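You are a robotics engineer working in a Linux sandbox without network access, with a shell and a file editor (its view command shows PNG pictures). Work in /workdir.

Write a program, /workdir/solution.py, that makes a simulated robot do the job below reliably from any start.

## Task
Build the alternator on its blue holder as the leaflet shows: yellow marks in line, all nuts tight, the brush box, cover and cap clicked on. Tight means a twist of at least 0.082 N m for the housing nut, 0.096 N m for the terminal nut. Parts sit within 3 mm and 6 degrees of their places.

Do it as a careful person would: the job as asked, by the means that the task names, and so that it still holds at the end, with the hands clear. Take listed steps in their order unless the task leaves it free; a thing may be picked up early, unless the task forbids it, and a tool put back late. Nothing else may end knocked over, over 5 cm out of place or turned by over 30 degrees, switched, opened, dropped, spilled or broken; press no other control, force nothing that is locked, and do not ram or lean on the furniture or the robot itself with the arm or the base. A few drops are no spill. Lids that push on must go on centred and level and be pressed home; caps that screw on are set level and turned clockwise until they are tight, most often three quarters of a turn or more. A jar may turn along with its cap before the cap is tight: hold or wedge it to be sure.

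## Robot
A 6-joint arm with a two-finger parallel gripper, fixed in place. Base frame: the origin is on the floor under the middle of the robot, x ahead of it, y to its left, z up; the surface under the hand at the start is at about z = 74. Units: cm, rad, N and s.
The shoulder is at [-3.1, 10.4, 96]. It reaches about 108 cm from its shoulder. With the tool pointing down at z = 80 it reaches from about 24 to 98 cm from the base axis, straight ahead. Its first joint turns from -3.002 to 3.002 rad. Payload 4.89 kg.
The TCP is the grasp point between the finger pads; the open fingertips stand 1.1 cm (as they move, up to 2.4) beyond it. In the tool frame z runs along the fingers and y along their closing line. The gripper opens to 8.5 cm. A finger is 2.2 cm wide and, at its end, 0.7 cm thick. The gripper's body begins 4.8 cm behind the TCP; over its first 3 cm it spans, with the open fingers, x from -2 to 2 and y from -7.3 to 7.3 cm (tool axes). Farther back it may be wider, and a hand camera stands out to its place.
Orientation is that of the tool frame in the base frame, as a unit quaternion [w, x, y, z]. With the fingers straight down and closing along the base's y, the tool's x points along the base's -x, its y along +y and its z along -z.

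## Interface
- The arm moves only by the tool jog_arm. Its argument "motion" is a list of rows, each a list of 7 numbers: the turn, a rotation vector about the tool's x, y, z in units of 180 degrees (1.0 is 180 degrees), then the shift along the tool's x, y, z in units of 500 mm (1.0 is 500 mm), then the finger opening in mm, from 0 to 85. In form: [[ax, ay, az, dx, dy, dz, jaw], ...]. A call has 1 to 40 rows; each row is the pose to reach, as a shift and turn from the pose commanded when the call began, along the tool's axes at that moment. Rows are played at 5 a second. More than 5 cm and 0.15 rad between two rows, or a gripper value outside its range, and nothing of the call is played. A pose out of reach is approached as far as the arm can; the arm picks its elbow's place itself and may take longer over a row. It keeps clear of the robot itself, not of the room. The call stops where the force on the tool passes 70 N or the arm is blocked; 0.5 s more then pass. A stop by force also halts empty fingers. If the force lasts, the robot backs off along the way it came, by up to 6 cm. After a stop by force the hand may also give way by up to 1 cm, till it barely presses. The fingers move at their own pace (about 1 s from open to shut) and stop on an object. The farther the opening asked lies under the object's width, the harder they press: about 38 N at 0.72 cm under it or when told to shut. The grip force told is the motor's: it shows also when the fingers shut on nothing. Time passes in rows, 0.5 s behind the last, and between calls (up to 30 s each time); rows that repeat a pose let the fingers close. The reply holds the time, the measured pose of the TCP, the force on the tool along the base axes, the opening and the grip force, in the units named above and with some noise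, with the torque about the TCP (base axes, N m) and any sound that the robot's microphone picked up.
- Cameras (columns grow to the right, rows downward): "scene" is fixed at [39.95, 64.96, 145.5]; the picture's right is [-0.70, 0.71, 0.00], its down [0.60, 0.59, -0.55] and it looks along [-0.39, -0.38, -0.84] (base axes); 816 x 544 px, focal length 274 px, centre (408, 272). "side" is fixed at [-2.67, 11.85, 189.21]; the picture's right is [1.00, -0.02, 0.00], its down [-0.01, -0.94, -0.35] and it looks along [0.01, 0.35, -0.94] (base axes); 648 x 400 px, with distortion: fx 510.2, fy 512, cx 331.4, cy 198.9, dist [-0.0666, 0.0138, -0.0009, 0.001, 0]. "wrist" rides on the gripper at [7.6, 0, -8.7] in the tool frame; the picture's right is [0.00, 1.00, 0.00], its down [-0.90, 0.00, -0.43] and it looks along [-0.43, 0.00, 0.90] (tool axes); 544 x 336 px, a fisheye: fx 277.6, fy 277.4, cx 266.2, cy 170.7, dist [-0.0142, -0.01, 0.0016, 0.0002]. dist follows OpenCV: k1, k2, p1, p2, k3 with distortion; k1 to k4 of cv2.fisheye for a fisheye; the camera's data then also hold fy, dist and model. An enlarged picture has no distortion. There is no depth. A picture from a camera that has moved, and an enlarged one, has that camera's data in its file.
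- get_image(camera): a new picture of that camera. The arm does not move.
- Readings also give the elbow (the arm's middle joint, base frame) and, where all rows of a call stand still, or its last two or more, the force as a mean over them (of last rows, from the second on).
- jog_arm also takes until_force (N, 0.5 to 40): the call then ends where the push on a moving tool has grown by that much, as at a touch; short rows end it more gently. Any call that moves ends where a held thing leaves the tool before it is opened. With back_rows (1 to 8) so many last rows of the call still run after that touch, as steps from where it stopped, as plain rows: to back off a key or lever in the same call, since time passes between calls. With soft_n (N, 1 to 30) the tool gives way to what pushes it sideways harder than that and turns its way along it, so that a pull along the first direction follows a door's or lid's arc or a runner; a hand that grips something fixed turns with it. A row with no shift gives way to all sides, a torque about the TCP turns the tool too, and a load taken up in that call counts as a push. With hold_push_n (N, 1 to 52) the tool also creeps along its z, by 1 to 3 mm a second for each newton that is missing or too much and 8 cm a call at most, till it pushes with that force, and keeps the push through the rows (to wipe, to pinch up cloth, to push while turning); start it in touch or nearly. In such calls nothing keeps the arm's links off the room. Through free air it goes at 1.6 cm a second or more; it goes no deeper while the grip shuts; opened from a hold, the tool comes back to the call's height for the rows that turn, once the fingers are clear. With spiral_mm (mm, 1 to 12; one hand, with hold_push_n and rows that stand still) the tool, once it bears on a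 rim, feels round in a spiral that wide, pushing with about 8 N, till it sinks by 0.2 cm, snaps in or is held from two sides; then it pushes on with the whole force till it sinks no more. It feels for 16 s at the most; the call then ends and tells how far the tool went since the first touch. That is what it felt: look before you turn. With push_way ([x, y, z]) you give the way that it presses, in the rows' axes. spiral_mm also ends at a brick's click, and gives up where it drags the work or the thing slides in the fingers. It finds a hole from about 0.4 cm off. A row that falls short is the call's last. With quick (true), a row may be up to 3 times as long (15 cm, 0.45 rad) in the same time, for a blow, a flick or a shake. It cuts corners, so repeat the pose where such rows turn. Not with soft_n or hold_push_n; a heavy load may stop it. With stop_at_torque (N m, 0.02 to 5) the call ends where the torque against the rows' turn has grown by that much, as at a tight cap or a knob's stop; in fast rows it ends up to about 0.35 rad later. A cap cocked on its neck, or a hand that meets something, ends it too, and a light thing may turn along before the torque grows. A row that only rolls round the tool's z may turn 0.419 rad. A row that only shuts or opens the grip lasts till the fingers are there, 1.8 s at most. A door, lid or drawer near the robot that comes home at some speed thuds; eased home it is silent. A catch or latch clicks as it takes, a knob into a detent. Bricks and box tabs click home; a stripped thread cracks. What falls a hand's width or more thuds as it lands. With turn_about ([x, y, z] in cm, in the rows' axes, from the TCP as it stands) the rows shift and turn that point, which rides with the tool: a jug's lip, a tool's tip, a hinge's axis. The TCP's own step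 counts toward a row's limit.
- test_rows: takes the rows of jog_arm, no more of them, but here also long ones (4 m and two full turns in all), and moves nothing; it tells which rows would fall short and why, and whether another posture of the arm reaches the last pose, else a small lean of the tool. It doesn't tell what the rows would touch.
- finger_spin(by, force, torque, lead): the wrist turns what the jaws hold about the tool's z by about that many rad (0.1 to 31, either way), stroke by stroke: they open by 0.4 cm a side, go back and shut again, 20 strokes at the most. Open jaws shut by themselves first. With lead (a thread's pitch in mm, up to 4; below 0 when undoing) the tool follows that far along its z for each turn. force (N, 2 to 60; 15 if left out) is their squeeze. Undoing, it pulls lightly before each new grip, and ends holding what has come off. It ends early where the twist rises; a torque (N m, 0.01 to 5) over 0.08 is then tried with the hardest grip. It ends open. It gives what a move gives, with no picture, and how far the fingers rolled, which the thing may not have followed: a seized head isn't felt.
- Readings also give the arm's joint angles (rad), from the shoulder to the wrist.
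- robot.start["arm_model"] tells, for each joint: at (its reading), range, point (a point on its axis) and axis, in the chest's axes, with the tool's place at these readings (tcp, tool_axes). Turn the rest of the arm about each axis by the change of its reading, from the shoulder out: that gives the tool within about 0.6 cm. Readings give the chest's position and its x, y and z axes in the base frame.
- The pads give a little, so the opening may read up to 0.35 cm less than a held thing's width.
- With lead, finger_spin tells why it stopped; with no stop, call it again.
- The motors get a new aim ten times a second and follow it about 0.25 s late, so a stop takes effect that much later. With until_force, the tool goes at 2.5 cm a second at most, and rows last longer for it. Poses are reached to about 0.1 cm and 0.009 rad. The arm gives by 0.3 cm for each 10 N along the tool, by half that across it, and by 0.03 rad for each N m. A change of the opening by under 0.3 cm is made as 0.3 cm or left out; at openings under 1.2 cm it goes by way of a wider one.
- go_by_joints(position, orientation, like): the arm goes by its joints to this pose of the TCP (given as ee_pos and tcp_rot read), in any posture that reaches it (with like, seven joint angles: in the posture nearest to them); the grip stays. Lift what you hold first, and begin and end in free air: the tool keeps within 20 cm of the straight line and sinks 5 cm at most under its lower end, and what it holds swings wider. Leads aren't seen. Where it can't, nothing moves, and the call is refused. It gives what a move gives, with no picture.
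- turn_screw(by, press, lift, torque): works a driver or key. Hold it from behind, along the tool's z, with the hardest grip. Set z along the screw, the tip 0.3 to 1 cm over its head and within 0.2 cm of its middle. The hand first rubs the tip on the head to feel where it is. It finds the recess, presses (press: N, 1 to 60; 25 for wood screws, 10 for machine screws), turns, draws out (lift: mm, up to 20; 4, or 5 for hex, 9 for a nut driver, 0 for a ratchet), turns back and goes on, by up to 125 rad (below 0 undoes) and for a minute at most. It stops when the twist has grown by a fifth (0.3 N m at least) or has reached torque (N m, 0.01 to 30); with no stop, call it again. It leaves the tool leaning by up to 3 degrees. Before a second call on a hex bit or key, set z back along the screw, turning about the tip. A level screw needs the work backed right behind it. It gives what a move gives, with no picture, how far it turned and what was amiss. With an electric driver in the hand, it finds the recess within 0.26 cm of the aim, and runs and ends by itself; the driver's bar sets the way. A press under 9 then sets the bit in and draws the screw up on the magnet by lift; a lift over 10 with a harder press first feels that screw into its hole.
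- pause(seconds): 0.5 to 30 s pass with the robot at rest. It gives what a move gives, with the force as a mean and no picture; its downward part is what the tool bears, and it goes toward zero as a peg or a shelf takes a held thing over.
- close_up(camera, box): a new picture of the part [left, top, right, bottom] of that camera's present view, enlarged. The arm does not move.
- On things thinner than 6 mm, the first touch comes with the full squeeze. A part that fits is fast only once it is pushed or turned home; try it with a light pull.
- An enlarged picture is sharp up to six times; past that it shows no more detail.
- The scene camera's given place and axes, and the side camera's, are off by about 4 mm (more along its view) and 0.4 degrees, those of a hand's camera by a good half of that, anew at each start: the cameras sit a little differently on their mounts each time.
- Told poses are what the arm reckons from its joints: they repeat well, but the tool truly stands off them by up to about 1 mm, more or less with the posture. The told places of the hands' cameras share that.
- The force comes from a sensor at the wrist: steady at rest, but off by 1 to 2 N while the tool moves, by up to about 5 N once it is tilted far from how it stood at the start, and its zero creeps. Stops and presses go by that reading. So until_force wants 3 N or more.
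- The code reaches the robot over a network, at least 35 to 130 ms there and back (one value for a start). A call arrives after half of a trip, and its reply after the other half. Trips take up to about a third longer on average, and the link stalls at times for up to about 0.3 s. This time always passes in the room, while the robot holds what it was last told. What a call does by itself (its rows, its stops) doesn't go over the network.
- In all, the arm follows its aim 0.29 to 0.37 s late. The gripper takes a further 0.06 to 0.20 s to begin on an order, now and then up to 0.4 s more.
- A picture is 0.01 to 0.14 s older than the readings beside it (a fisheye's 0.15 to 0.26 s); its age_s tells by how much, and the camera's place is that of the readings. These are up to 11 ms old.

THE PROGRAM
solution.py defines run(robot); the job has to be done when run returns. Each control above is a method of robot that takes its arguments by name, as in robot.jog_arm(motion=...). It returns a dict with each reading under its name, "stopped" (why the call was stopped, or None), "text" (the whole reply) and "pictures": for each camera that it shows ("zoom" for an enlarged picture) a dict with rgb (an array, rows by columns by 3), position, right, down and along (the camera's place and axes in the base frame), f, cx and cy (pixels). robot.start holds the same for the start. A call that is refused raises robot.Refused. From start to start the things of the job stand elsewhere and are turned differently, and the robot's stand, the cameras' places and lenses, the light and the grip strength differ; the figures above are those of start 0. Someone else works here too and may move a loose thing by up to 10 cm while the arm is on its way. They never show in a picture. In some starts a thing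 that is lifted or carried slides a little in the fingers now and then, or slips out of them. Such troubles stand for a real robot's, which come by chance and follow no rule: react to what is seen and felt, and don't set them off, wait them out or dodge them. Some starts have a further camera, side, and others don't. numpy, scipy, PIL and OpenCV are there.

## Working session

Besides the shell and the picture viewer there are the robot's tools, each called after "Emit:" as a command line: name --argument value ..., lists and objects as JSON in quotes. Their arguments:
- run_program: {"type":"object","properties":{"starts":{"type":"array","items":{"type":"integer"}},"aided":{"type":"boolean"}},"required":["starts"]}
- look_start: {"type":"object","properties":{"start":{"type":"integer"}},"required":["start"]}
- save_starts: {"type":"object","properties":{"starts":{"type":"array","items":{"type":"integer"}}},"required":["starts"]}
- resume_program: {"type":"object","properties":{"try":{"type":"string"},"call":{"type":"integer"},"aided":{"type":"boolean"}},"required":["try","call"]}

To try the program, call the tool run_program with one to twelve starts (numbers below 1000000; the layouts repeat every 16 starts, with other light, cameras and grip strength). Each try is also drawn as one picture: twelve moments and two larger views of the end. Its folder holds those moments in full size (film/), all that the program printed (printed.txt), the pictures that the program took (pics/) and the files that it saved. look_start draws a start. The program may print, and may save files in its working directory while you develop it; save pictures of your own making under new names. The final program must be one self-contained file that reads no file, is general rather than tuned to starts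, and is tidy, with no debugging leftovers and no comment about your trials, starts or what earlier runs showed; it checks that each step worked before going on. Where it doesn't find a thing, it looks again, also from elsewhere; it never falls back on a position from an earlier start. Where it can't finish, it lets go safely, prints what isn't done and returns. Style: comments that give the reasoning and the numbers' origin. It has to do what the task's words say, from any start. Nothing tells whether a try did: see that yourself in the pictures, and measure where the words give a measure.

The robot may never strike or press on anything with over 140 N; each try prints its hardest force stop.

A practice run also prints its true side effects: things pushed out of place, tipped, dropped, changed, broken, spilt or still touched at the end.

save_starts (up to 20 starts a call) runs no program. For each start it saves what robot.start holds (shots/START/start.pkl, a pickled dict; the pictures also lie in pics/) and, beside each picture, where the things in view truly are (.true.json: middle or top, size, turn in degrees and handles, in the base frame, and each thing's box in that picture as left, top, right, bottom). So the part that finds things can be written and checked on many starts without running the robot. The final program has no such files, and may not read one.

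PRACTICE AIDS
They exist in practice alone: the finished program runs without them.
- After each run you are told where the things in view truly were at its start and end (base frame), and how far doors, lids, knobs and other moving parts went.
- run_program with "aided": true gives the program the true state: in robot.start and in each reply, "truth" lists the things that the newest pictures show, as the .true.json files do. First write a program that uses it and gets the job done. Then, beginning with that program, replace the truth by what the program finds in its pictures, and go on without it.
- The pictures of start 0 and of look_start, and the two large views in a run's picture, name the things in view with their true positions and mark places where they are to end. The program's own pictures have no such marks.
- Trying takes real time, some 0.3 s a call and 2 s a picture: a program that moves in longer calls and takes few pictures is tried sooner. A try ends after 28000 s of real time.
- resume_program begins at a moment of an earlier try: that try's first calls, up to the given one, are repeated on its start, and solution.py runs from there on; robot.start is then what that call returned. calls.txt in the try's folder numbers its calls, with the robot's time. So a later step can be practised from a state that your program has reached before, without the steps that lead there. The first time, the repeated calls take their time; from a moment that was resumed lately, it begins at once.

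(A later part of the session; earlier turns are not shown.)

Emit:
run_program --starts '[40,42,44,47,32,33,36,38]' --aided true

```text
start 40: the program ran to its end; ended at 1358 s after 746 calls; force stops 0; side effects: none; picture: runs/034_start40/film.png
truly, at the start (base frame, cm): drive end housing middle [42.8, 14.5, 78.9], turned -118.0 degrees; large bearing middle [51.6, -39.1, 74.5], turned 8.0 degrees; wound stator middle [56.5, 33.2, 76.2], turned -67.0 degrees; small rotor middle [51.1, -3.3, 80.9], turned 19.0 degrees; small bearing middle [50.4, -50.5, 74.4], turned 145.0 degrees; bearing sleeve middle [55.8, -31.9, 74.5], turned 100.0 degrees; slip ring housing middle [65.6, 16.4, 79.0], turned -91.0 degrees; small rectifier middle [64.2, -31.8, 75.0], turned 96.0 degrees; blue regulator middle [50.3, -29.0, 75.0], turned -46.0 degrees; terminal bush middle [38.2, -49.7, 75.2], turned 71.0 degrees; housing nut middle [53.9, -23.5, 74.5], turned 9.0 degrees; housing nut middle [75.7, -37.6, 74.5], turned 12.0 degrees; housing nut middle [57.2, -44.5, 74.5], turned -9.0 degrees; housing nut middle [46.7, -13.7, 74.5], turned 145.0 degrees; brush box middle [42.8, -47.7, 75.0], turned 6.0 degrees; end cover middle [81.7, -47.6, 76.3], turned -28.0 degrees
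truly, at the end (base frame, cm): drive end housing middle [61.6, -12.8, 82.5], turned -90.0 degrees; large bearing middle [61.7, -12.5, 78.6], turned 38.0 degrees; wound stator middle [61.7, -12.4, 81.8], turned -112.0 degrees; small rotor middle [61.7, -12.5, 81.9], turned 15.0 degrees; small bearing middle [61.7, -12.5, 85.0], turned 174.0 degrees; bearing sleeve middle [61.7, -12.5, 85.0], turned 114.0 degrees; slip ring housing middle [61.7, -12.5, 87.5], turned -90.0 degrees; small rectifier middle [63.0, -12.5, 87.1], turned -90.0 degrees; blue regulator middle [58.0, -12.4, 87.1], turned -90.0 degrees; terminal bush middle [60.3, -15.8, 89.2], turned 107.0 degrees; housing nut middle [66.0, -16.8, 86.6], turned 151.0 degrees; housing nut middle [57.9, -7.6, 86.6], turned 92.0 degrees; housing nut middle [57.9, -17.3, 86.6], turned 10.0 degrees; housing nut middle [66.0, -8.1, 86.6], turned -157.0 degrees; brush box middle [61.0, -12.5, 88.2], turned -90.0 degrees; end cover middle [61.7, -12.5, 88.4], turned -91.0 degrees
.554 tilt 0.004 sup 0.96 d=[0. 0. 0.] r=[0. 0. 0.]
[669 1213s] stud stud [ 60.216 -15.825  92.427] 0.0 tilt 0.000 sup 1.00 d=[ 0.003 -0.045  0.   ] r=[-0.  0.  0.]
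[671 1217s] lowered depth 0.778 tips 17.465 F [ 0.6 -0.1  0.3] T [-0.05  0.05 -0.03] w 1.4 stopped in row 9: the force on 
[672 1221s]   stroke 5.30 z 16.902 w 1.4 F [-2.5 -1.4  3.1] T -0.01  
[674 1231s]   stroke 5.24 z 16.798 w 1.4 F [ 0.   0.  -2.3] T -0.04  
[676 1240s]   stroke 5.24 z 16.694 w 1.4 F [2.2 1.3 2.3] T -0.01  
[678 1249s]   stroke 5.24 z 16.590 w 1.4 F [4.  1.3 0.8] T 0.0  
[680 1258s]   stroke 5.24 z 16.486 w 1.4 F [3.2 1.4 0.3] T -0.01  
[682 1266s]   stroke 5.24 z 16.381 w 1.4 F [4.1 1.3 0.3] T 0.01  
[684 1275s]   stroke 5.24 z 16.277 w 1.4 F [3.9 1.2 0.3] T -0.01  
[686 1282s]   stroke 0.96 z 16.258 w 1.4 F [-0.4 -1.   0.3] T -0.1 stopped in row 5: the torque grew by the 
[694 1291s] CONFIRM terminal nut [ 3.316 -1.394 16.402] off [-0.01   0.053  0.141] tilt 0.002 yaw -0.007 sup [0.849 0.849 0.505 0.51 ]
[702 1304s]   stroke 0.20 z 16.355 w 1.4 F [-0.1 -0.3  0.3] T 0.1  
[703 1305s]   stroke 0.05 z 16.354 w 1.4 F [0.2 0.3 0.8] T 0.13  
[704 1306s]   stroke 0.05 z 16.353 w 1.44 F [ 0.3 -0.1  0.8] T 0.13  
[705 1307s]   stroke 0.05 z 16.352 w 1.44 F [-0.1  0.1  0.4] T 0.15  
[706 1308s]   stroke 0.05 z 16.351 w 1.44 F [ 0.  -0.3  0.3] T 0.16  
[706 1308s] tight terminal nut -0.017 [0.    0.117 0.147 0.147 0.167 0.177] 0.408
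[714 1317s] CONFIRM terminal nut [ 3.309 -1.408 16.382] off [-0.025  0.061  0.028] tilt 0.004 yaw 0.049 sup [0.837 0.837 0.537 0.563]
Done: terminal nut.
[719 1323s] look cap [ 45.4   -34.93   73.937] 0.0 tilt 0.000 sup 0.91 
[723 1330s] gripped cap 1.48 [0.41 0.24 0.5 ] [-0.06  -0.01   0.026] lean 0.0
[724 1330s] grip cap [ 45.273 -34.918  73.922] 1.309 tilt 0.001 sup 0.84 d=[0.021 0.126 0.015] r=[-0.    -0.001  0.   ]
[728 1336s] hand cap [ 60.245 -15.714  95.183] 1.181 tilt 0.020 sup 0.93 d=[-0.072 -0.002  0.178] r=[ 0.001 -0.019  0.001]
[730 1338s] stud stud [ 60.185 -15.808  92.427] -0.0 tilt 0.000 sup 0.86 d=[-0.028 -0.029  0.   ] r=[-0. -0. -0.]
[732 1341s] lowered depth 0.126 tips 18.187 F [0.3 0.3 1.7] T [-0.01  0.01 -0.02] w 1.48 stopped in row 7: the force on 
[733 1344s] SOUND heard: snap
[733 1344s] pressed depth 0.006 tips 18.067 F [-2.01  4.02 16.8 ] T [ 0.11  0.03 -0.03] w 1.48  snap
[742 1354s] CONFIRM cap [ 3.299 -1.377 17.47 ] off [0.039 0.053 0.047] tilt 0.005 yaw 0.000 sup [0.878 0.878 0.878 0.467]
Done: cap.
The alternator is built.

start 42: the program ran to its end; ended at 475 s after 265 calls; force stops 1, the hardest at 79 N; side effects: none; picture: runs/034_start42/film.png
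truly, at the start (base frame, cm): drive end housing middle [17.7, 46.8, 78.9], turned 28.0 degrees; large bearing middle [54.5, 35.7, 74.5], turned 78.0 degrees; wound stator middle [5.2, 65.5, 76.2], turned 3.0 degrees; small rotor middle [49.2, 58.7, 80.9], turned 70.0 degrees; small bearing middle [35.6, 61.1, 74.4], turned 170.0 degrees; bearing sleeve middle [37.9, 37.8, 74.5], turned -36.0 degrees; slip ring housing middle [27.8, 81.3, 79.0], turned 116.0 degrees; small rectifier middle [65.1, 42.3, 75.0], turned 136.0 degrees; blue regulator middle [29.8, 35.7, 75.0], turned -171.0 degrees; terminal bush middle [85.7, 28.3, 75.2], turned -107.0 degrees; housing nut middle [72.0, 35.0, 74.5], turned 52.0 degrees; housing nut middle [73.7, 38.3, 74.5], turned -11.0 degrees; housing nut middle [60.0, 20.5, 74.5], turned -167.0 degrees; housing nut middle [49.4, 21.6, 74.5], turned 59.0 degrees; brush box middle [62.0, 27.5, 75.0], turned -132.0 degrees; end cover middle [56.5, 2.0, 76.3], turned -126.0 degrees
truly, at the end (base frame, cm): drive end housing middle [45.6, 48.7, 82.5], turned -45.0 degrees; large bearing middle [45.4, 48.9, 78.6], turned 95.0 degrees; wound stator middle [37.4, 55.2, 78.5], turned 2.0 degrees; small rotor middle [23.8, 63.2, 77.9], turned 92.0 degrees; small bearing middle [32.1, 65.7, 74.4], turned 168.0 degrees; bearing sleeve middle [37.9, 37.8, 74.5], turned -36.0 degrees; slip ring housing middle [27.8, 81.3, 79.0], turned 116.0 degrees; small rectifier middle [70.9, 20.1, 75.0], turned 118.0 degrees; blue regulator middle [29.8, 35.7, 75.0], turned -171.0 degrees; terminal bush middle [85.7, 28.3, 75.2], turned -107.0 degrees; housing nut middle [72.0, 35.0, 74.5], turned 52.0 degrees; housing nut middle [73.7, 38.3, 74.5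], turned -11.0 degrees; housing nut middle [60.0, 20.5, 74.5], turned -167.0 degrees; housing nut middle [49.4, 21.6, 74.5], turned 59.0 degrees; brush box middle [62.0, 27.5, 75.0], turned -132.0 degrees; end cover middle [56.5, 2.0, 76.3], turned -126.0 degrees
 end housing 4.48 [-0.13 -0.01  0.63] [-0.046 -0.037  0.002] lean 0.0
[128 210s] grip drive end housing [17.404 46.68  74.078] 0.491 tilt 0.001 sup 0.91 d=[-0.022  0.035 -0.01 ] r=[ 0.001  0.001 -0.   ]
[133 218s] hand drive end housing [45.372 48.999 81.621] -0.784 tilt 0.004 sup 0.94 d=[0. 0. 0.] r=[0. 0. 0.]
[135 223s] lowered depth 0.115 tips 4.280 F [ 0.2 -0.2 -2.6] T [0.03 0.03 0.02] w 4.48 stopped in row 12: the force o 
[143 232s] CONFIRM drive end housing [0.024 0.05  3.606] off [0.053 0.019 0.056] tilt 0.001 yaw -0.001 sup [0.92  0.922 0.921 0.92 ]
Done: drive end housing.
[147 238s] look large bearing [54.493 35.753 73.964] -0.0 tilt 0.000 sup 0.95 
[150 245s] gripped large bearing 3.49 [0.   0.17 0.15] [0.007 0.027 0.004] lean 0.0
[151 245s] grip large bearing [54.428 35.814 73.989] 0.525 tilt 0.005 sup 0.94 d=[ 0.026  0.086 -0.025] r=[-0.    -0.005 -0.001]
[155 251s] hand large bearing [45.432 48.994 81.112] 0.789 tilt 0.002 sup 0.92 d=[0. 0. 0.] r=[0. 0. 0.]
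[157 254s] lowered depth 0.836 tips 5.330 F [0.3 0.4 0. ] T [-0.03  0.02  0.02] w 3.49 stopped in row 7: the force on 
[162 264s] pushed  tips 5.090 F [-3.19 -2.63 14.05] T [-0.08  0.08  0.03] w 0.0  
[162 264s]    over seat -0.02 
[170 272s] CONFIRM large bearing [0.021 0.054 3.966] off [ 0.053  0.023 -0.084] tilt 0.011 yaw -0.000 sup [0.907 0.907 0.628 0.633]
Done: large bearing.
[174 280s] look stator [ 5.146 65.582 74.052] 0.0 tilt 0.000 sup 0.81 
[177 287s] gripped stator 1.28 [-0.06  0.11  0.05] [ 0.004  0.008 -0.031] lean 0.0
[178 287s] grip stator [ 5.121 65.584 74.045] 1.571 tilt 0.000 sup 0.74 d=[-0.002  0.025  0.007] r=[ 0. -0.  0.]
Trying again: the arm did not get through: stopped in row 19: the force on the tool passed its limit at 79 N (the readings are from after the stop); the commanded pose is now the measured one.
[189 312s] perch0 stator [45.146 49.005 80.058] 0.003 tilt 0.127 sup 0.52 
[195 352s] perchclose0 stator [45.239 49.012 80.21 ] 0.002 tilt 0.083 sup 0.26 
[198 354s] search stator 0.0 None
[206 366s] search stator 0.0 None
[225 388s] search stator 0.0 None
[249 414s] search stator 0.0 None
[256 431s] perch0 stator [44.786 49.515 78.864] 0.03 tilt 0.417 sup 0.48 
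[262 471s] perchclose0 stator [44.635 49.511 78.968] 0.036 tilt 0.452 sup 0.33 
Stopped, as the stator was not found.  Not done: slip ring housing, cover, stator, rectifier, rotor, regulator, bush, brush box, sleeve, small bearing, housing nut, housing nut, housing nut, housing nut, cap, terminal nut.

start 44: the program ran to its end; ended at 1469 s after 808 calls; force stops 0; side effects: none; picture: runs/034_start44/film.png
truly, at the start (base frame, cm): drive end housing middle [44.6, 23.7, 78.9], turned -3.0 degrees; large bearing middle [66.4, 7.5, 74.5], turned -110.0 degrees; wound stator middle [35.8, 78.4, 76.2], turned -154.0 degrees; small rotor middle [29.2, 57.4, 80.9], turned 112.0 degrees; small bearing middle [66.3, 19.6, 74.4], turned 119.0 degrees; bearing sleeve middle [78.8, 3.1, 74.5], turned -38.0 degrees; slip ring housing middle [34.3, 42.6, 79.0], turned 58.0 degrees; small rectifier middle [73.6, 32.4, 75.0], turned -90.0 degrees; blue regulator middle [63.6, 24.9, 75.0], turned -114.0 degrees; terminal bush middle [73.6, 1.2, 75.2], turned -155.0 degrees; housing nut middle [57.4, 49.7, 74.5], turned -144.0 degrees; housing nut middle [61.0, 46.1, 74.5], turned 67.0 degrees; housing nut middle [65.3, 14.2, 74.5], turned -90.0 degrees; housing nut middle [83.4, 30.4, 74.5], turned 65.0 degrees; brush box middle [73.9, 15.6, 75.0], turned -168.0 degrees; end cover middle [91.9, 20.4, 76.3], turned 126.0 degrees
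truly, at the end (base frame, cm): drive end housing middle [56.2, 38.1, 82.5], turned -45.0 degrees; large bearing middle [56.0, 38.3, 78.6], turned -82.0 degrees; wound stator middle [56.0, 38.3, 81.8], turned 177.0 degrees; small rotor middle [56.0, 38.3, 81.9], turned 84.0 degrees; small bearing middle [56.0, 38.3, 85.0], turned 149.0 degrees; bearing sleeve middle [56.0, 38.3, 85.0], turned 37.0 degrees; slip ring housing middle [56.0, 38.3, 87.5], turned -45.0 degrees; small rectifier middle [56.9, 39.2, 87.1], turned -45.0 degrees; blue regulator middle [53.5, 35.8, 87.1], turned -45.0 degrees; terminal bush middle [57.4, 35.0, 89.2], turned -132.0 degrees; housing nut middle [62.1, 38.3, 86.6], turned 3.0 degrees; housing nut middle [56.7, 32.2, 86.6], turned -13.0 degrees; housing nut middle [56.0, 44.4, 86.6], turned 126.0 degrees; housing nut middle [49.9, 39.0, 86.6], turned 149.0 degrees; brush box middle [55.5, 37.8, 88.2], turned -45.0 degrees; end cover middle [56.0, 38.3, 88.4], turned -45.0 degrees
d terminal nut 1.4 [ 1.45 -0.56  0.39] [0.005 0.025 0.06 ] lean 0.0
[726 1309s] grip terminal nut [86.323 13.621 74.   ] -2.879 tilt 0.001 sup 0.94 d=[ 0.005 -0.032  0.002] r=[ 0.     0.001 -0.004]
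[730 1320s] hand terminal nut [57.351 35.075 95.244] 1.459 tilt 0.001 sup 0.95 d=[0. 0. 0.] r=[0. 0. 0.]
[732 1322s] stud stud [57.358 34.976 92.477] -0.0 tilt 0.000 sup 1.00 d=[-0.083 -0.108  0.   ] r=[ 0. -0. -0.]
[734 1326s] lowered depth 0.807 tips 17.515 F [ 0.9 -0.4  1. ] T [0.04 0.1  0.02] w 1.4 stopped in row 9: the force on 
[735 1330s]   stroke 5.30 z 16.932 w 1.4 F [0.6 2.1 4.6] T 0.04  
[737 1340s]   stroke 5.24 z 16.828 w 1.4 F [ 1.   2.4 -3.1] T -0.02  
[739 1349s]   stroke 5.24 z 16.723 w 1.4 F [ 1.4  2.  -0.5] T 0.01  
[741 1358s]   stroke 5.23 z 16.619 w 1.4 F [ 1.6  2.3 -0.5] T 0.01  
[743 1366s]   stroke 5.24 z 16.515 w 1.4 F [ 1.4  2.1 -0.1] T 0.02  
[745 1375s]   stroke 5.24 z 16.411 w 1.4 F [ 1.3  2.9 -0.4] T 0.02  
[747 1384s]   stroke 5.24 z 16.307 w 1.4 F [ 1.   2.7 -0.1] T 0.01  
[749 1391s]   stroke 1.04 z 16.286 w 1.4 F [ 1.3 -1.1  0.8] T -0.1 stopped in row 5: the torque grew by the 
[757 1401s] CONFIRM terminal nut [ 3.324 -1.378 16.436] off [-0.003  0.019  0.145] tilt 0.005 yaw -0.003 sup [0.702 0.708 0.565 0.544]
[765 1415s]   stroke 0.19 z 16.388 w 1.4 F [ 1.6 -1.   0.7] T 0.2  
[766 1416s]   stroke 0.05 z 16.387 w 1.4 F [ 1.3 -0.8 -0.2] T 0.17  
[766 1416s] tight terminal nut 0.003 [0.    0.197 0.167] 0.249
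[774 1426s] CONFIRM terminal nut [ 3.281 -1.384 16.356] off [-0.038  0.045 -0.036] tilt 0.009 yaw 0.005 sup [0.681 0.679 0.626 0.53 ]
Done: terminal nut.
[780 1432s] look cap [53.168  8.005 74.006] 0.0 tilt 0.000 sup 0.92 
[784 1439s] gripped cap 1.49 [ 1.06 -1.18  0.01] [ 0.012  0.005 -0.073] lean 0.0
[785 1439s] grip cap [53.166  7.989 73.988] 2.095 tilt 0.002 sup 0.91 d=[0.013 0.009 0.018] r=[ 0.001 -0.001 -0.   ]
[790 1447s] hand cap [57.428 35.05  95.439] 1.976 tilt 0.003 sup 0.94 d=[0. 0. 0.] r=[0. 0. 0.]
[792 1448s] stud stud [57.332 34.981 92.477] -0.0 tilt 0.000 sup 0.88 d=[-0.108 -0.103  0.   ] r=[-0. -0. -0.]
[794 1452s] lowered depth 0.242 tips 18.007 F [1.7 0.3 0.6] T [-0.06  0.22  0.01] w 1.49 stopped in row 7: the force on 
[795 1454s] SOUND heard: snap
[795 1454s] pressed depth 0.142 tips 17.907 F [-1.83 -1.4  17.36] T [-0.09  0.31  0.02] w 1.49  snap
[804 1465s] CONFIRM cap [ 3.282 -1.372 17.476] off [-0.003  0.047  0.051] tilt 0.002 yaw 0.000 sup [0.767 0.774 0.774 0.459]
Done: cap.
The alternator is built.

start 47: the program ran to its end; ended at 1506 s after 791 calls; force stops 0; side effects: none; picture: runs/034_start47/film.png
truly, at the start (base frame, cm): drive end housing middle [36.4, 42.1, 78.9], turned -46.0 degrees; large bearing middle [46.1, 8.1, 74.5], turned -145.0 degrees; wound stator middle [19.0, 71.6, 76.2], turned 81.0 degrees; small rotor middle [20.4, 48.3, 80.9], turned 77.0 degrees; small bearing middle [50.6, 28.3, 74.4], turned -115.0 degrees; bearing sleeve middle [62.1, 41.3, 74.5], turned -43.0 degrees; slip ring housing middle [34.9, 84.8, 79.0], turned 13.0 degrees; small rectifier middle [40.6, 17.8, 75.0], turned 174.0 degrees; blue regulator middle [70.6, 12.1, 75.0], turned -83.0 degrees; terminal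 bush middle [59.6, -1.1, 75.2], turned -19.0 degrees; housing nut middle [67.4, 42.8, 74.5], turned 123.0 degrees; housing nut middle [56.3, 50.4, 74.5], turned 118.0 degrees; housing nut middle [68.0, 28.9, 74.5], turned -6.0 degrees; housing nut middle [68.5, 18.9, 74.5], turned -54.0 degrees; brush box middle [86.0, 54.5, 75.0], turned 13.0 degrees; end cover middle [78.7, 28.1, 76.3], turned -49.0 degrees
truly, at the end (base frame, cm): drive end housing middle [45.6, 48.7, 82.5], turned -45.0 degrees; large bearing middle [45.4, 48.9, 78.6], turned -98.0 degrees; wound stator middle [45.4, 48.9, 81.8], turned 50.0 degrees; small rotor middle [45.4, 48.9, 81.9], turned 61.0 degrees; small bearing middle [45.4, 48.9, 85.0], turned -100.0 degrees; bearing sleeve middle [45.5, 48.9, 85.0], turned -27.0 degrees; slip ring housing middle [45.5, 48.9, 87.5], turned -45.0 degrees; small rectifier middle [46.4, 49.8, 87.1], turned -45.0 degrees; blue regulator middle [42.9, 46.4, 87.1], turned -44.0 degrees; terminal bush middle [46.9, 45.6, 89.2], turned 34.0 degrees; housing nut middle [39.3, 49.7, 86.6], turned -90.0 degrees; housing nut middle [51.6, 49.0, 86.6], turned 0.0 degrees; housing nut middle [45.4, 55.1, 86.6], turned 87.0 degrees; housing nut middle [46.2, 42.8, 86.6], turned -66.0 degrees; brush box middle [45.0, 48.4, 88.2], turned -44.0 degrees; end cover middle [45.5, 48.9, 88.4], turned -45.0 degrees
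1 1346s] gripped terminal nut 1.4 [ 0.25  0.74 -0.3 ] [ 0.029 -0.036 -0.018] lean 0.0
[712 1346s] grip terminal nut [31.516 33.277 74.058] -2.487 tilt 0.000 sup 0.96 d=[ 0.009 -0.011 -0.007] r=[-0.     0.     0.003]
[717 1357s] hand terminal nut [46.827 45.689 95.297] 1.7 tilt 0.005 sup 0.96 d=[0. 0. 0.] r=[0. 0. 0.]
[719 1359s] stud stud [46.917 45.676 92.527] 0.0 tilt 0.000 sup 0.97 d=[-0.021 -0.01   0.   ] r=[-0. -0.  0.]
[721 1363s] lowered depth 0.800 tips 17.455 F [1.4 1.7 0.6] T [-0.21  0.08  0.02] w 1.4 stopped in row 10: the force o 
[722 1367s]   stroke 5.30 z 16.925 w 1.4 F [0.3 1.1 3.9] T 0.04  
[724 1376s]   stroke 5.24 z 16.821 w 1.4 F [ 0.2  1.2 -0.7] T 0.03  
[726 1385s]   stroke 5.24 z 16.717 w 1.4 F [-0.6  2.1 -0.8] T 0.03  
[728 1394s]   stroke 5.23 z 16.612 w 1.4 F [-1.4  2.8 -0.4] T 0.04  
[730 1403s]   stroke 5.24 z 16.508 w 1.4 F [-1.5  2.2 -0.6] T 0.01  
[732 1412s]   stroke 5.24 z 16.404 w 1.4 F [ 0.2  0.8 -0.8] T 0.05  
[734 1421s]   stroke 5.24 z 16.300 w 1.4 F [-0.4  0.5 -0.7] T 0.03  
[736 1428s]   stroke 1.19 z 16.276 w 1.4 F [-0.7  3.3  0.4] T -0.04 stopped in row 5: the torque grew by the 
[744 1438s] CONFIRM terminal nut [ 3.387 -1.242 16.418] off [0.    0.007 0.135] tilt 0.005 yaw 0.031 sup [0.761 0.758 0.501 0.513]
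[752 1452s]   stroke 0.20 z 16.367 w 1.44 F [0.5 1.  0.2] T 0.26  
[753 1453s]   stroke 0.05 z 16.366 w 1.44 F [0.7 0.5 0.2] T 0.23  
[753 1453s] tight terminal nut 0.007 [0.    0.253 0.223] 0.249
[761 1463s] CONFIRM terminal nut [ 3.343 -1.255 16.394] off [-0.04   0.029  0.021] tilt 0.003 yaw 0.040 sup [0.742 0.715 0.5   0.522]
Done: terminal nut.
[765 1469s] look cap [30.036 58.866 74.036] -0.0 tilt 0.000 sup 0.92 
[768 1475s] gripped cap 1.48 [ 0.61  0.67 -1.1 ] [ 0.044  0.004 -0.023] lean 0.0
[769 1475s] grip cap [30.042 58.926 74.022] 3.142 tilt 0.000 sup 0.83 d=[ 0.006 -0.06   0.015] r=[ 0. -0.  0.]
[773 1482s] hand cap [46.884 45.714 95.498] 1.98 tilt 0.001 sup 0.82 d=[0. 0. 0.] r=[0. 0. 0.]
[775 1484s] stud stud [46.896 45.652 92.527] -0.0 tilt 0.000 sup 0.82 d=[-0.041 -0.034  0.   ] r=[-0. -0. -0.]
[777 1487s] lowered depth 0.242 tips 18.027 F [0.4 0.5 0.9] T [-0.08  0.08  0.02] w 1.48 stopped in row 7: the force on 
[778 1490s] SOUND heard: snap
[778 1490s] pressed depth -0.538 tips 17.247 F [-1.02 -0.55 13.18] T [-0.11  0.15  0.01] w 1.48  snap
[787 1501s] CONFIRM cap [ 3.378 -1.239 17.547] off [0.016 0.038 0.12 ] tilt 0.005 yaw 0.000 sup [0.606 0.609 0.614 0.411]
Done: cap.
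The alternator is built.

start 32: the program ran to its end; ended at 1752 s after 939 calls; force stops 0; side effects: none; picture: runs/034_start32/film.png
truly, at the start (base frame, cm): drive end housing middle [1.6, 38.5, 78.9], turned 67.0 degrees; large bearing middle [8.3, 68.2, 74.5], turned 77.0 degrees; wound stator middle [-17.7, 52.4, 76.2], turned 0.0 degrees; small rotor middle [-31.0, 52.9, 80.9], turned -44.0 degrees; small bearing middle [33.7, 35.9, 74.4], turned 52.0 degrees; bearing sleeve middle [-12.0, 36.3, 74.5], turned 49.0 degrees; slip ring housing middle [-37.2, 73.3, 79.0], turned -137.0 degrees; small rectifier middle [28.1, 54.9, 75.0], turned -149.0 degrees; blue regulator middle [15.5, 44.1, 75.0], turned 48.0 degrees; terminal bush middle [12.7, 58.7, 75.2], turned -32.0 degrees; housing nut middle [17.0, 33.1, 74.5], turned 56.0 degrees; housing nut middle [15.8, 50.9, 74.5], turned 43.0 degrees; housing nut middle [35.3, 74.1, 74.5], turned -45.0 degrees; housing nut middle [25.9, 47.2, 74.5], turned -178.0 degrees; brush box middle [37.9, 61.5, 75.0], turned -144.0 degrees; end cover middle [32.4, 83.1, 76.3], turned 171.0 degrees
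truly, at the end (base frame, cm): drive end housing middle [2.8, 56.7, 82.5], turned 0.0 degrees; large bearing middle [2.5, 56.7, 78.6], turned 45.0 degrees; wound stator middle [2.5, 56.7, 81.8], turned -16.0 degrees; small rotor middle [2.5, 56.7, 81.9], turned -75.0 degrees; small bearing middle [2.5, 56.7, 85.0], turned 98.0 degrees; bearing sleeve middle [2.5, 56.7, 85.0], turned 37.0 degrees; slip ring housing middle [2.5, 56.8, 87.5], turned 0.0 degrees; small rectifier middle [2.6, 58.0, 87.1], turned 0.0 degrees; blue regulator middle [2.5, 53.2, 87.1], turned 0.0 degrees; terminal bush middle [5.9, 55.4, 89.2], turned -33.0 degrees; housing nut middle [-1.8, 61.0, 86.6], turned 128.0 degrees; housing nut middle [6.9, 61.0, 86.6], turned 134.0 degrees; housing nut middle [7.4, 52.9, 86.6], turned -17.0 degrees; housing nut middle [-2.3, 52.9, 86.6], turned -38.0 degrees; brush box middle [2.5, 56.1, 88.2], turned -1.0 degrees; end cover middle [2.5, 56.8, 88.4], turned 0.0 degrees
] w 1.4 stopped in row 10: the force o 
[861 1612s]   stroke 5.31 z 16.923 w 1.4 F [2.3 0.5 4.2] T -0.01  
[863 1622s]   stroke 5.23 z 16.818 w 1.4 F [ 0.6 -0.4 -0.7] T 0.02  
[865 1631s]   stroke 5.24 z 16.714 w 1.4 F [ 0.1 -0.4 -0.4] T -0.02  
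[867 1640s]   stroke 5.24 z 16.610 w 1.4 F [-1.1  3.4 -1.1] T 0.03  
[869 1648s]   stroke 5.23 z 16.506 w 1.4 F [ 1.2  0.6 -0.8] T 0.02  
[871 1656s]   stroke 5.24 z 16.402 w 1.4 F [ 0.5  0.9 -0.1] T 0.02  
[873 1667s]   stroke 5.23 z 16.297 w 1.4 F [ 0.9  0.2 -0.5] T -0.03  
[875 1674s]   stroke 1.02 z 16.277 w 1.4 F [ 1.6  0.1 -0.2] T -0.04 stopped in row 5: the torque grew by the 
[883 1683s] CONFIRM terminal nut [ 3.331 -1.304 16.394] off [-0.003  0.035  0.114] tilt 0.007 yaw 0.042 sup [0.72  0.745 0.518 0.524]
[891 1697s]   stroke 0.20 z 16.347 w 1.4 F [ 1.2 -0.5 -0.6] T 0.16  
[892 1698s]   stroke 0.04 z 16.346 w 1.4 F [1.5 0.  0.4] T 0.15  
[893 1698s]   stroke 0.05 z 16.345 w 1.43 F [ 1.2 -0.4  0.4] T 0.18  
[894 1699s]   stroke 0.05 z 16.344 w 1.43 F [ 1.  -0.5  0. ] T 0.17  
[894 1699s] tight terminal nut -0.013 [0.    0.173 0.163 0.193 0.183] 0.349
[902 1708s] CONFIRM terminal nut [ 3.333 -1.334 16.422] off [-0.     0.005  0.075] tilt 0.002 yaw 0.038 sup [0.859 0.852 0.515 0.523]
Done: terminal nut.
[908 1714s] look cap [27.963 40.572 74.   ] -0.0 tilt 0.000 sup 0.91 
[912 1721s] gripped cap 1.49 [ 0.83 -0.15  0.23] [-0.003 -0.012 -0.026] lean 0.0
[913 1721s] grip cap [27.984 40.574 73.981] 3.141 tilt 0.000 sup 0.88 d=[ 0.021 -0.002  0.019] r=[ 0. -0.  0.]
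[918 1728s] hand cap [ 5.895 55.379 95.454] 2.762 tilt 0.003 sup 0.86 d=[0. 0. 0.] r=[0. 0. 0.]
[920 1729s] stud stud [ 5.918 55.398 92.497] 0.0 tilt 0.000 sup 0.88 d=[-0.014 -0.039  0.   ] r=[ 0. -0.  0.]
[922 1732s] lowered depth 0.808 tips 18.597 F [ 0.1 -0.1 -0.5] T [-0.02  0.1  -0.02] w 1.49 stopped in row 5: the force on 
[923 1732s] hand cap [ 5.945 55.426 92.224] 2.762 tilt 0.003 sup 0.85 d=[0. 0. 0.] r=[0. 0. 0.]
[924 1734s] SOUND heard: snap
[924 1734s] spiral depth 0.107 tips 17.927 F [ 0.17 -1.43  4.43] T [ 0.07  0.21 -0.01] w 1.49 stopped in row 6: it sank and  snap
[925 1735s] lowered depth 0.107 tips 17.927 F [ 1.1 -0.7  1.1] T [0.1  0.17 0.  ] w 1.49 stopped in row 2: the force on 
[926 1737s] pressed depth -0.583 tips 17.237 F [ 0.16 -3.3  13.84] T [-0.15  0.15  0.01] w 1.49  
[935 1748s] CONFIRM cap [ 3.341 -1.3   17.531] off [-0.014  0.019  0.108] tilt 0.004 yaw 0.000 sup [0.78  0.777 0.776 0.421]
Done: cap.
The alternator is built.

start 33: the program ran to its end; ended at 1415 s after 770 calls; force stops 0; side effects: none; picture: runs/034_start33/film.png
truly, at the start (base frame, cm): drive end housing middle [26.1, 37.8, 78.9], turned -61.0 degrees; large bearing middle [77.8, 34.5, 74.5], turned 165.0 degrees; wound stator middle [26.2, 65.4, 76.2], turned -69.0 degrees; small rotor middle [41.7, 55.2, 80.9], turned -100.0 degrees; small bearing middle [46.7, 13.6, 74.4], turned 80.0 degrees; bearing sleeve middle [35.5, 44.7, 74.5], turned 162.0 degrees; slip ring housing middle [2.7, 60.9, 79.0], turned -108.0 degrees; small rectifier middle [65.0, 36.6, 75.0], turned 162.0 degrees; blue regulator middle [52.9, 57.1, 75.0], turned -38.0 degrees; terminal bush middle [60.9, 19.6, 75.2], turned -132.0 degrees; housing nut middle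 [60.1, 25.6, 74.5], turned 150.0 degrees; housing nut middle [89.8, 18.7, 74.5], turned -126.0 degrees; housing nut middle [33.8, 29.0, 74.5], turned 71.0 degrees; housing nut middle [66.9, 26.5, 74.5], turned -65.0 degrees; brush box middle [46.8, 33.3, 75.0], turned 112.0 degrees; end cover middle [75.9, 17.7, 76.3], turned 38.0 degrees
truly, at the end (base frame, cm): drive end housing middle [49.1, 45.2, 82.5], turned -45.0 degrees; large bearing middle [48.9, 45.4, 78.6], turned -165.0 degrees; wound stator middle [49.0, 45.4, 81.8], turned -97.0 degrees; small rotor middle [48.9, 45.4, 81.9], turned -95.0 degrees; small bearing middle [48.9, 45.3, 85.0], turned 140.0 degrees; bearing sleeve middle [49.0, 45.4, 85.0], turned 147.0 degrees; slip ring housing middle [49.0, 45.4, 87.5], turned -46.0 degrees; small rectifier middle [49.8, 46.3, 87.1], turned -45.0 degrees; blue regulator middle [46.4, 42.9, 87.1], turned -45.0 degrees; terminal bush middle [50.3, 42.0, 89.2], turned -110.0 degrees; housing nut middle [42.8, 46.2, 86.6], turned -94.0 degrees; housing nut middle [49.6, 39.3, 86.6], turned -7.0 degrees; housing nut middle [55.1, 45.4, 86.6], turned 121.0 degrees; housing nut middle [48.9, 51.5, 86.6], turned 13.0 degrees; brush box middle [48.5, 44.9, 88.2], turned -44.0 degrees; end cover middle [49.0, 45.4, 88.4], turned -45.0 degrees
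5 d=[0.012 0.028 0.002] r=[ 0.     0.001 -0.003]
[694 1270s] hand terminal nut [50.357 42.075 95.296] 1.616 tilt 0.000 sup 0.97 d=[0. 0. 0.] r=[0. 0. 0.]
[696 1271s] stud stud [50.387 42.029 92.507] 0.0 tilt 0.000 sup 0.98 d=[ 0.007 -0.038  0.   ] r=[-0. -0.  0.]
[698 1275s] lowered depth 0.799 tips 17.455 F [0.7 0.1 1.5] T [-0.06  0.01 -0.01] w 1.39 stopped in row 9: the force on 
[699 1279s]   stroke 5.30 z 16.924 w 1.39 F [ 0.7 -0.3  4. ] T 0.02  
[701 1289s]   stroke 5.24 z 16.820 w 1.39 F [ 0.5 -0.3 -2. ] T -0.02  
[703 1297s]   stroke 5.23 z 16.716 w 1.39 F [ 0.6 -0.2  0.9] T 0.01  
[705 1306s]   stroke 5.24 z 16.611 w 1.39 F [0.7 0.3 1. ] T 0.02  
[707 1315s]   stroke 5.24 z 16.507 w 1.39 F [ 0.2 -0.3  0.6] T 0.02  
[709 1324s]   stroke 5.24 z 16.403 w 1.39 F [ 0.3 -0.1  0.7] T 0.0  
[711 1332s]   stroke 5.23 z 16.299 w 1.39 F [ 0.3 -0.9  0.9] T -0.02  
[713 1339s]   stroke 1.11 z 16.277 w 1.39 F [ 0.  -0.2  1.7] T -0.1 stopped in row 5: the torque grew by the 
[721 1349s] CONFIRM terminal nut [ 3.331 -1.36  16.389] off [-0.023  0.009  0.113] tilt 0.006 yaw 0.008 sup [0.837 0.837 0.535 0.522]
[729 1362s]   stroke 0.19 z 16.346 w 1.39 F [0.2 0.2 1.4] T 0.16  
[730 1363s]   stroke 0.05 z 16.345 w 1.39 F [ 0.8 -0.5  1.1] T 0.15  
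[731 1364s]   stroke 0.05 z 16.344 w 1.45 F [0.1 0.  0.6] T 0.21  
[732 1365s]   stroke 0.05 z 16.343 w 1.45 F [ 0.4 -0.3  1.2] T 0.23  
[732 1365s] tight terminal nut 0.0 [0.   0.16 0.15 0.21 0.23] 0.349
[740 1374s] CONFIRM terminal nut [ 3.34  -1.36  16.402] off [-0.016  0.003  0.059] tilt 0.005 yaw 0.035 sup [0.841 0.838 0.53  0.556]
Done: terminal nut.
[744 1380s] look cap [62.573 11.527 74.019] 0.0 tilt 0.000 sup 0.91 
[747 1387s] gripped cap 1.48 [0.57 0.16 1.52] [-0.103 -0.017 -0.056] lean 0.0
[748 1387s] grip cap [62.512 11.471 74.   ] 2.095 tilt 0.002 sup 0.90 d=[0.019 0.081 0.019] r=[ 0.001 -0.001 -0.   ]
[752 1394s] hand cap [50.388 42.062 95.34 ] 1.971 tilt 0.004 sup 0.90 d=[0. 0. 0.] r=[0. 0. 0.]
[754 1395s] stud stud [50.381 42.006 92.507] -0.0 tilt 0.000 sup 0.88 d=[ 0.    -0.062  0.   ] r=[-0. -0. -0.]
[756 1398s] lowered depth 0.204 tips 18.037 F [-0.3  0.1  2.3] T [-0.07 -0.09  0.  ] w 1.48 stopped in row 7: the force on 
[757 1401s] SOUND heard: snap
[757 1401s] pressed depth 0.054 tips 17.887 F [-2.14 -1.68 17.  ] T [-0.07  0.06  0.02] w 1.48  snap
[766 1411s] CONFIRM cap [ 3.328 -1.36  17.52 ] off [-0.017  0.036  0.101] tilt 0.006 yaw 0.000 sup [0.872 0.868 0.868 0.439]
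Done: cap.
The alternator is built.

start 36: the program ran to its end; ended at 1714 s after 932 calls; force stops 0; side effects: none; picture: runs/034_start36/film.png
truly, at the start (base frame, cm): drive end housing middle [26.3, 56.8, 78.9], turned -110.0 degrees; large bearing middle [35.9, 30.0, 74.5], turned 34.0 degrees; wound stator middle [8.5, 66.7, 76.2], turned 21.0 degrees; small rotor middle [43.3, 39.0, 80.9], turned 39.0 degrees; small bearing middle [34.1, 48.3, 74.4], turned 125.0 degrees; bearing sleeve middle [28.0, 40.4, 74.5], turned 32.0 degrees; slip ring housing middle [34.9, 86.1, 79.0], turned 154.0 degrees; small rectifier middle [64.6, 39.7, 75.0], turned -37.0 degrees; blue regulator middle [41.9, 21.6, 75.0], turned 125.0 degrees; terminal bush middle [33.4, 34.5, 75.2], turned 37.0 degrees; housing nut middle [72.1, 23.1, 74.5], turned 40.0 degrees; housing nut middle [50.7, 58.2, 74.5], turned 101.0 degrees; housing nut middle [51.7, 27.4, 74.5], turned 124.0 degrees; housing nut middle [58.9, 31.9, 74.5], turned 165.0 degrees; brush box middle [56.7, 14.4, 75.0], turned -92.0 degrees; end cover middle [82.9, 33.9, 76.3], turned -21.0 degrees
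truly, at the end (base frame, cm): drive end housing middle [45.6, 48.7, 82.5], turned -45.0 degrees; large bearing middle [45.4, 48.9, 78.6], turned 67.0 degrees; wound stator middle [45.4, 48.9, 81.8], turned -9.0 degrees; small rotor middle [45.4, 48.9, 81.9], turned 74.0 degrees; small bearing middle [45.4, 48.9, 85.0], turned 133.0 degrees; bearing sleeve middle [45.4, 48.9, 85.0], turned 33.0 degrees; slip ring housing middle [45.4, 48.9, 87.5], turned -45.0 degrees; small rectifier middle [46.3, 49.8, 87.1], turned -45.0 degrees; blue regulator middle [42.9, 46.4, 87.1], turned 135.0 degrees; terminal bush middle [46.8, 45.6, 89.2], turned 44.0 degrees; housing nut middle [46.1, 42.8, 86.6], turned 48.0 degrees; housing nut middle [45.4, 55.1, 86.6], turned 20.0 degrees; housing nut middle [39.3, 49.7, 86.6], turned -75.0 degrees; housing nut middle [51.5, 48.9, 86.6], turned 21.0 degrees; brush box middle [44.9, 48.4, 88.2], turned -46.0 degrees; end cover middle [45.4, 48.9, 88.4], turned -45.0 degrees
t 0.001 sup 0.98 d=[-0.005  0.047  0.007] r=[ 0.     0.001 -0.006]
[856 1558s] hand terminal nut [46.761 45.619 95.28 ] 1.698 tilt 0.004 sup 0.93 d=[0. 0. 0.] r=[0. 0. 0.]
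[858 1560s] stud stud [46.772 45.558 92.517] 0.0 tilt 0.000 sup 0.95 d=[-0.02   0.015  0.   ] r=[-0. -0.  0.]
[860 1564s] lowered depth 0.794 tips 17.525 F [0.1 1.1 0.5] T [-0.15  0.03  0.01] w 1.4 stopped in row 9: the force on 
[861 1568s]   stroke 5.29 z 16.918 w 1.4 F [-0.6  0.1  4.5] T 0.02  
[863 1578s]   stroke 5.23 z 16.814 w 1.4 F [ 0.2  0.4 -2.8] T -0.01  
[865 1587s]   stroke 5.24 z 16.710 w 1.4 F [-0.3  0.9 -0.1] T 0.02  
[867 1597s]   stroke 5.23 z 16.606 w 1.4 F [ 0.3  0.6 -2.2] T -0.02  
[869 1607s]   stroke 5.24 z 16.502 w 1.4 F [-0.1  1.1  0.5] T 0.01  
[871 1617s]   stroke 5.23 z 16.397 w 1.4 F [ 0.   1.1 -3. ] T 0.02  
[873 1627s]   stroke 5.25 z 16.293 w 1.4 F [ 0.4 -1.7  0.9] T 0.01  
[875 1634s]   stroke 1.05 z 16.272 w 1.4 F [0.2 0.7 0.3] T -0.1 stopped in row 5: the torque grew by the 
[883 1643s] CONFIRM terminal nut [ 3.308 -1.378 16.394] off [-0.031  0.006  0.12 ] tilt 0.002 yaw 0.005 sup [0.851 0.851 0.551 0.63 ]
[891 1658s]   stroke 0.19 z 16.349 w 1.4 F [-0.1  0.7  0.3] T 0.18  
[892 1659s]   stroke 0.05 z 16.348 w 1.4 F [0.1 0.8 0.4] T 0.16  
[893 1660s]   stroke 0.05 z 16.347 w 1.44 F [0.5 0.3 0.5] T 0.2  
[894 1661s]   stroke 0.05 z 16.346 w 1.44 F [0.2 0.1 0.1] T 0.22  
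[894 1661s] tight terminal nut 0.01 [0.   0.17 0.15 0.19 0.21] 0.349
[902 1671s] CONFIRM terminal nut [ 3.291 -1.378 16.358] off [-0.044  0.018  0.011] tilt 0.001 yaw 0.032 sup [0.806 0.806 0.541 0.588]
Done: terminal nut.
[906 1677s] look cap [64.103 21.19  74.048] 0.0 tilt 0.000 sup 0.94 
[909 1684s] gripped cap 1.48 [0.17 0.66 0.51] [ 0.047 -0.03   0.075] lean 0.0
[910 1684s] grip cap [64.099 21.146 74.023] 2.356 tilt 0.002 sup 0.92 d=[0.029 0.034 0.025] r=[-0.001 -0.001  0.   ]
[914 1691s] hand cap [46.817 45.497 95.406] 1.971 tilt 0.006 sup 0.86 d=[0. 0. 0.] r=[0. 0. 0.]
[916 1692s] stud stud [46.74  45.543 92.517] -0.0 tilt 0.000 sup 0.83 d=[-0.052 -0.001  0.   ] r=[ 0. -0. -0.]
[918 1696s] lowered depth 0.209 tips 18.157 F [0.2 0.9 1. ] T [-0.1   0.04  0.  ] w 1.48 stopped in row 7: the force on 
[919 1698s] SOUND heard: snap
[919 1698s] pressed depth -0.321 tips 17.627 F [-1.09 -0.41 14.74] T [-0.06  0.18  0.01] w 1.48  snap
[928 1709s] CONFIRM cap [ 3.315 -1.361 17.528] off [0.018 0.029 0.107] tilt 0.005 yaw 0.000 sup [0.824 0.827 0.827 0.491]
Done: cap.
The alternator is built.

start 38: the program ran to its end; ended at 1462 s after 781 calls; force stops 0; side effects: none; picture: runs/034_start38/film.png
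truly, at the start (base frame, cm): drive end housing middle [20.9, 56.2, 78.9], turned 122.0 degrees; large bearing middle [60.4, 30.1, 74.5], turned -85.0 degrees; wound stator middle [12.6, 77.4, 76.2], turned 174.0 degrees; small rotor middle [47.7, 63.5, 80.9], turned -44.0 degrees; small bearing middle [74.3, 27.9, 74.4], turned 131.0 degrees; bearing sleeve middle [58.1, 13.1, 74.5], turned 154.0 degrees; slip ring housing middle [38.1, 88.4, 79.0], turned 87.0 degrees; small rectifier middle [67.6, 43.3, 75.0], turned 53.0 degrees; blue regulator middle [49.6, 26.8, 75.0], turned -50.0 degrees; terminal bush middle [64.2, 23.6, 75.2], turned 141.0 degrees; housing nut middle [39.6, 32.8, 74.5], turned -46.0 degrees; housing nut middle [59.7, 57.3, 74.5], turned 1.0 degrees; housing nut middle [33.9, 32.9, 74.5], turned -127.0 degrees; housing nut middle [35.6, 51.2, 74.5], turned -53.0 degrees; brush box middle [38.8, 43.4, 75.0], turned -85.0 degrees; end cover middle [85.9, 29.9, 76.3], turned 129.0 degrees
truly, at the end (base frame, cm): drive end housing middle [49.1, 52.2, 82.5], turned -45.0 degrees; large bearing middle [48.9, 52.5, 78.6], turned -66.0 degrees; wound stator middle [49.0, 52.4, 81.8], turned 128.0 degrees; small rotor middle [49.0, 52.5, 81.9], turned -66.0 degrees; small bearing middle [48.9, 52.5, 85.0], turned 146.0 degrees; bearing sleeve middle [48.9, 52.5, 85.0], turned -175.0 degrees; slip ring housing middle [49.0, 52.5, 87.5], turned -45.0 degrees; small rectifier middle [49.9, 53.4, 87.1], turned -45.0 degrees; terminal bush middle [50.3, 49.1, 89.2], turned 174.0 degrees; housing nut middle [49.0, 58.6, 86.6], turned 19.0 degrees; housing nut middle [55.1, 52.4, 86.6], turned -114.0 degrees; housing nut middle [49.7, 46.3,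 86.6], turned -124.0 degrees; housing nut middle [42.8, 53.2, 86.6], turned 152.0 degrees; brush box middle [48.5, 52.0, 88.2], turned -46.0 degrees; end cover middle [49.0, 52.5, 88.4], turned -45.0 degrees; terminal nut middle [50.4, 49.2, 90.9], turned -40.0 degrees
l nut 1.39 [-0.26 -0.94  0.35] [ 0.02  -0.046 -0.011] lean 0.0
[703 1304s] grip terminal nut [65.61  34.64  74.003] -0.163 tilt 0.001 sup 0.98 d=[0.015 0.048 0.011] r=[ 0.     0.001 -0.015]
[707 1312s] hand terminal nut [50.357 49.41  95.265] 1.713 tilt 0.004 sup 0.93 d=[0. 0. 0.] r=[0. 0. 0.]
[709 1313s] stud stud [50.368 49.214 92.477] -0.0 tilt 0.000 sup 0.98 d=[ 0.004 -0.072  0.   ] r=[-0. -0. -0.]
[711 1317s] lowered depth 0.788 tips 17.475 F [ 0.5 -0.6  0.8] T [0.12 0.1  0.01] w 1.39 stopped in row 9: the force on 
[712 1321s]   stroke 5.28 z 16.913 w 1.39 F [ 0.4 -0.8  3.4] T 0.01  
[714 1330s]   stroke 5.24 z 16.809 w 1.39 F [ 0.1 -1.6 -2.3] T -0.01  
[716 1340s]   stroke 5.24 z 16.704 w 1.39 F [-0.2 -4.7  0.7] T 0.01  
[718 1349s]   stroke 5.24 z 16.600 w 1.39 F [ 0.4 -4.2  0.3] T 0.02  
[720 1358s]   stroke 5.24 z 16.496 w 1.39 F [ 0.8 -3.7 -0.3] T 0.01  
[722 1368s]   stroke 5.22 z 16.392 w 1.39 F [ 0.1 -3.4  0.3] T 0.01  
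[724 1376s]   stroke 5.24 z 16.288 w 1.39 F [ 0.2 -4.4  0.4] T 0.02  
[726 1383s]   stroke 1.09 z 16.266 w 1.39 F [-0.2 -0.4  0.1] T -0.11 stopped in row 5: the torque grew by the 
[734 1394s] CONFIRM terminal nut [ 3.297 -1.28  16.358] off [-0.008  0.06   0.085] tilt 0.011 yaw 0.013 sup [0.646 0.648 0.542 0.527]
[742 1407s]   stroke 0.19 z 16.307 w 1.39 F [ 0.7 -1.5  0.1] T 0.18  
[743 1408s]   stroke 0.05 z 16.306 w 1.39 F [ 0.5 -1.   0.5] T 0.18  
[743 1408s] tight terminal nut 0.003 [0.    0.177 0.177] 0.249
[751 1418s] CONFIRM terminal nut [ 3.263 -1.312 16.342] off [-0.055  0.061  0.029] tilt 0.003 yaw 0.019 sup [0.672 0.671 0.488 0.526]
Done: terminal nut.
[755 1425s] look cap [71.009 12.285 74.001] -0.0 tilt 0.000 sup 0.92 
[758 1432s] gripped cap 1.5 [ 0.19 -0.86  0.61] [0.051 0.015 0.012] lean 0.0
[759 1432s] grip cap [71.057 12.288 73.982] 2.356 tilt 0.001 sup 0.92 d=[ 0.032 -0.036  0.019] r=[-0.    -0.001 -0.   ]
[763 1439s] hand cap [50.341 49.267 95.457] 1.986 tilt 0.003 sup 0.89 d=[0. 0. 0.] r=[0. 0. 0.]
[765 1441s] stud stud [50.356 49.235 92.477] 0.0 tilt 0.000 sup 0.86 d=[-0.007 -0.051  0.   ] r=[ 0. -0.  0.]
[767 1444s] lowered depth 0.240 tips 18.097 F [ 0.6 -0.9  1.2] T [0.08 0.1  0.01] w 1.5 stopped in row 7: the force on 
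[768 1447s] SOUND heard: snap
[768 1447s] pressed depth -0.119 tips 17.737 F [-2.   -3.   15.74] T [0.07 0.16 0.  ] w 1.5  snap
[777 1458s] CONFIRM cap [ 3.305 -1.267 17.462] off [0.019 0.041 0.034] tilt 0.001 yaw -0.000 sup [0.573 0.571 0.558 0.396]
Done: cap.
The alternator is built.
```

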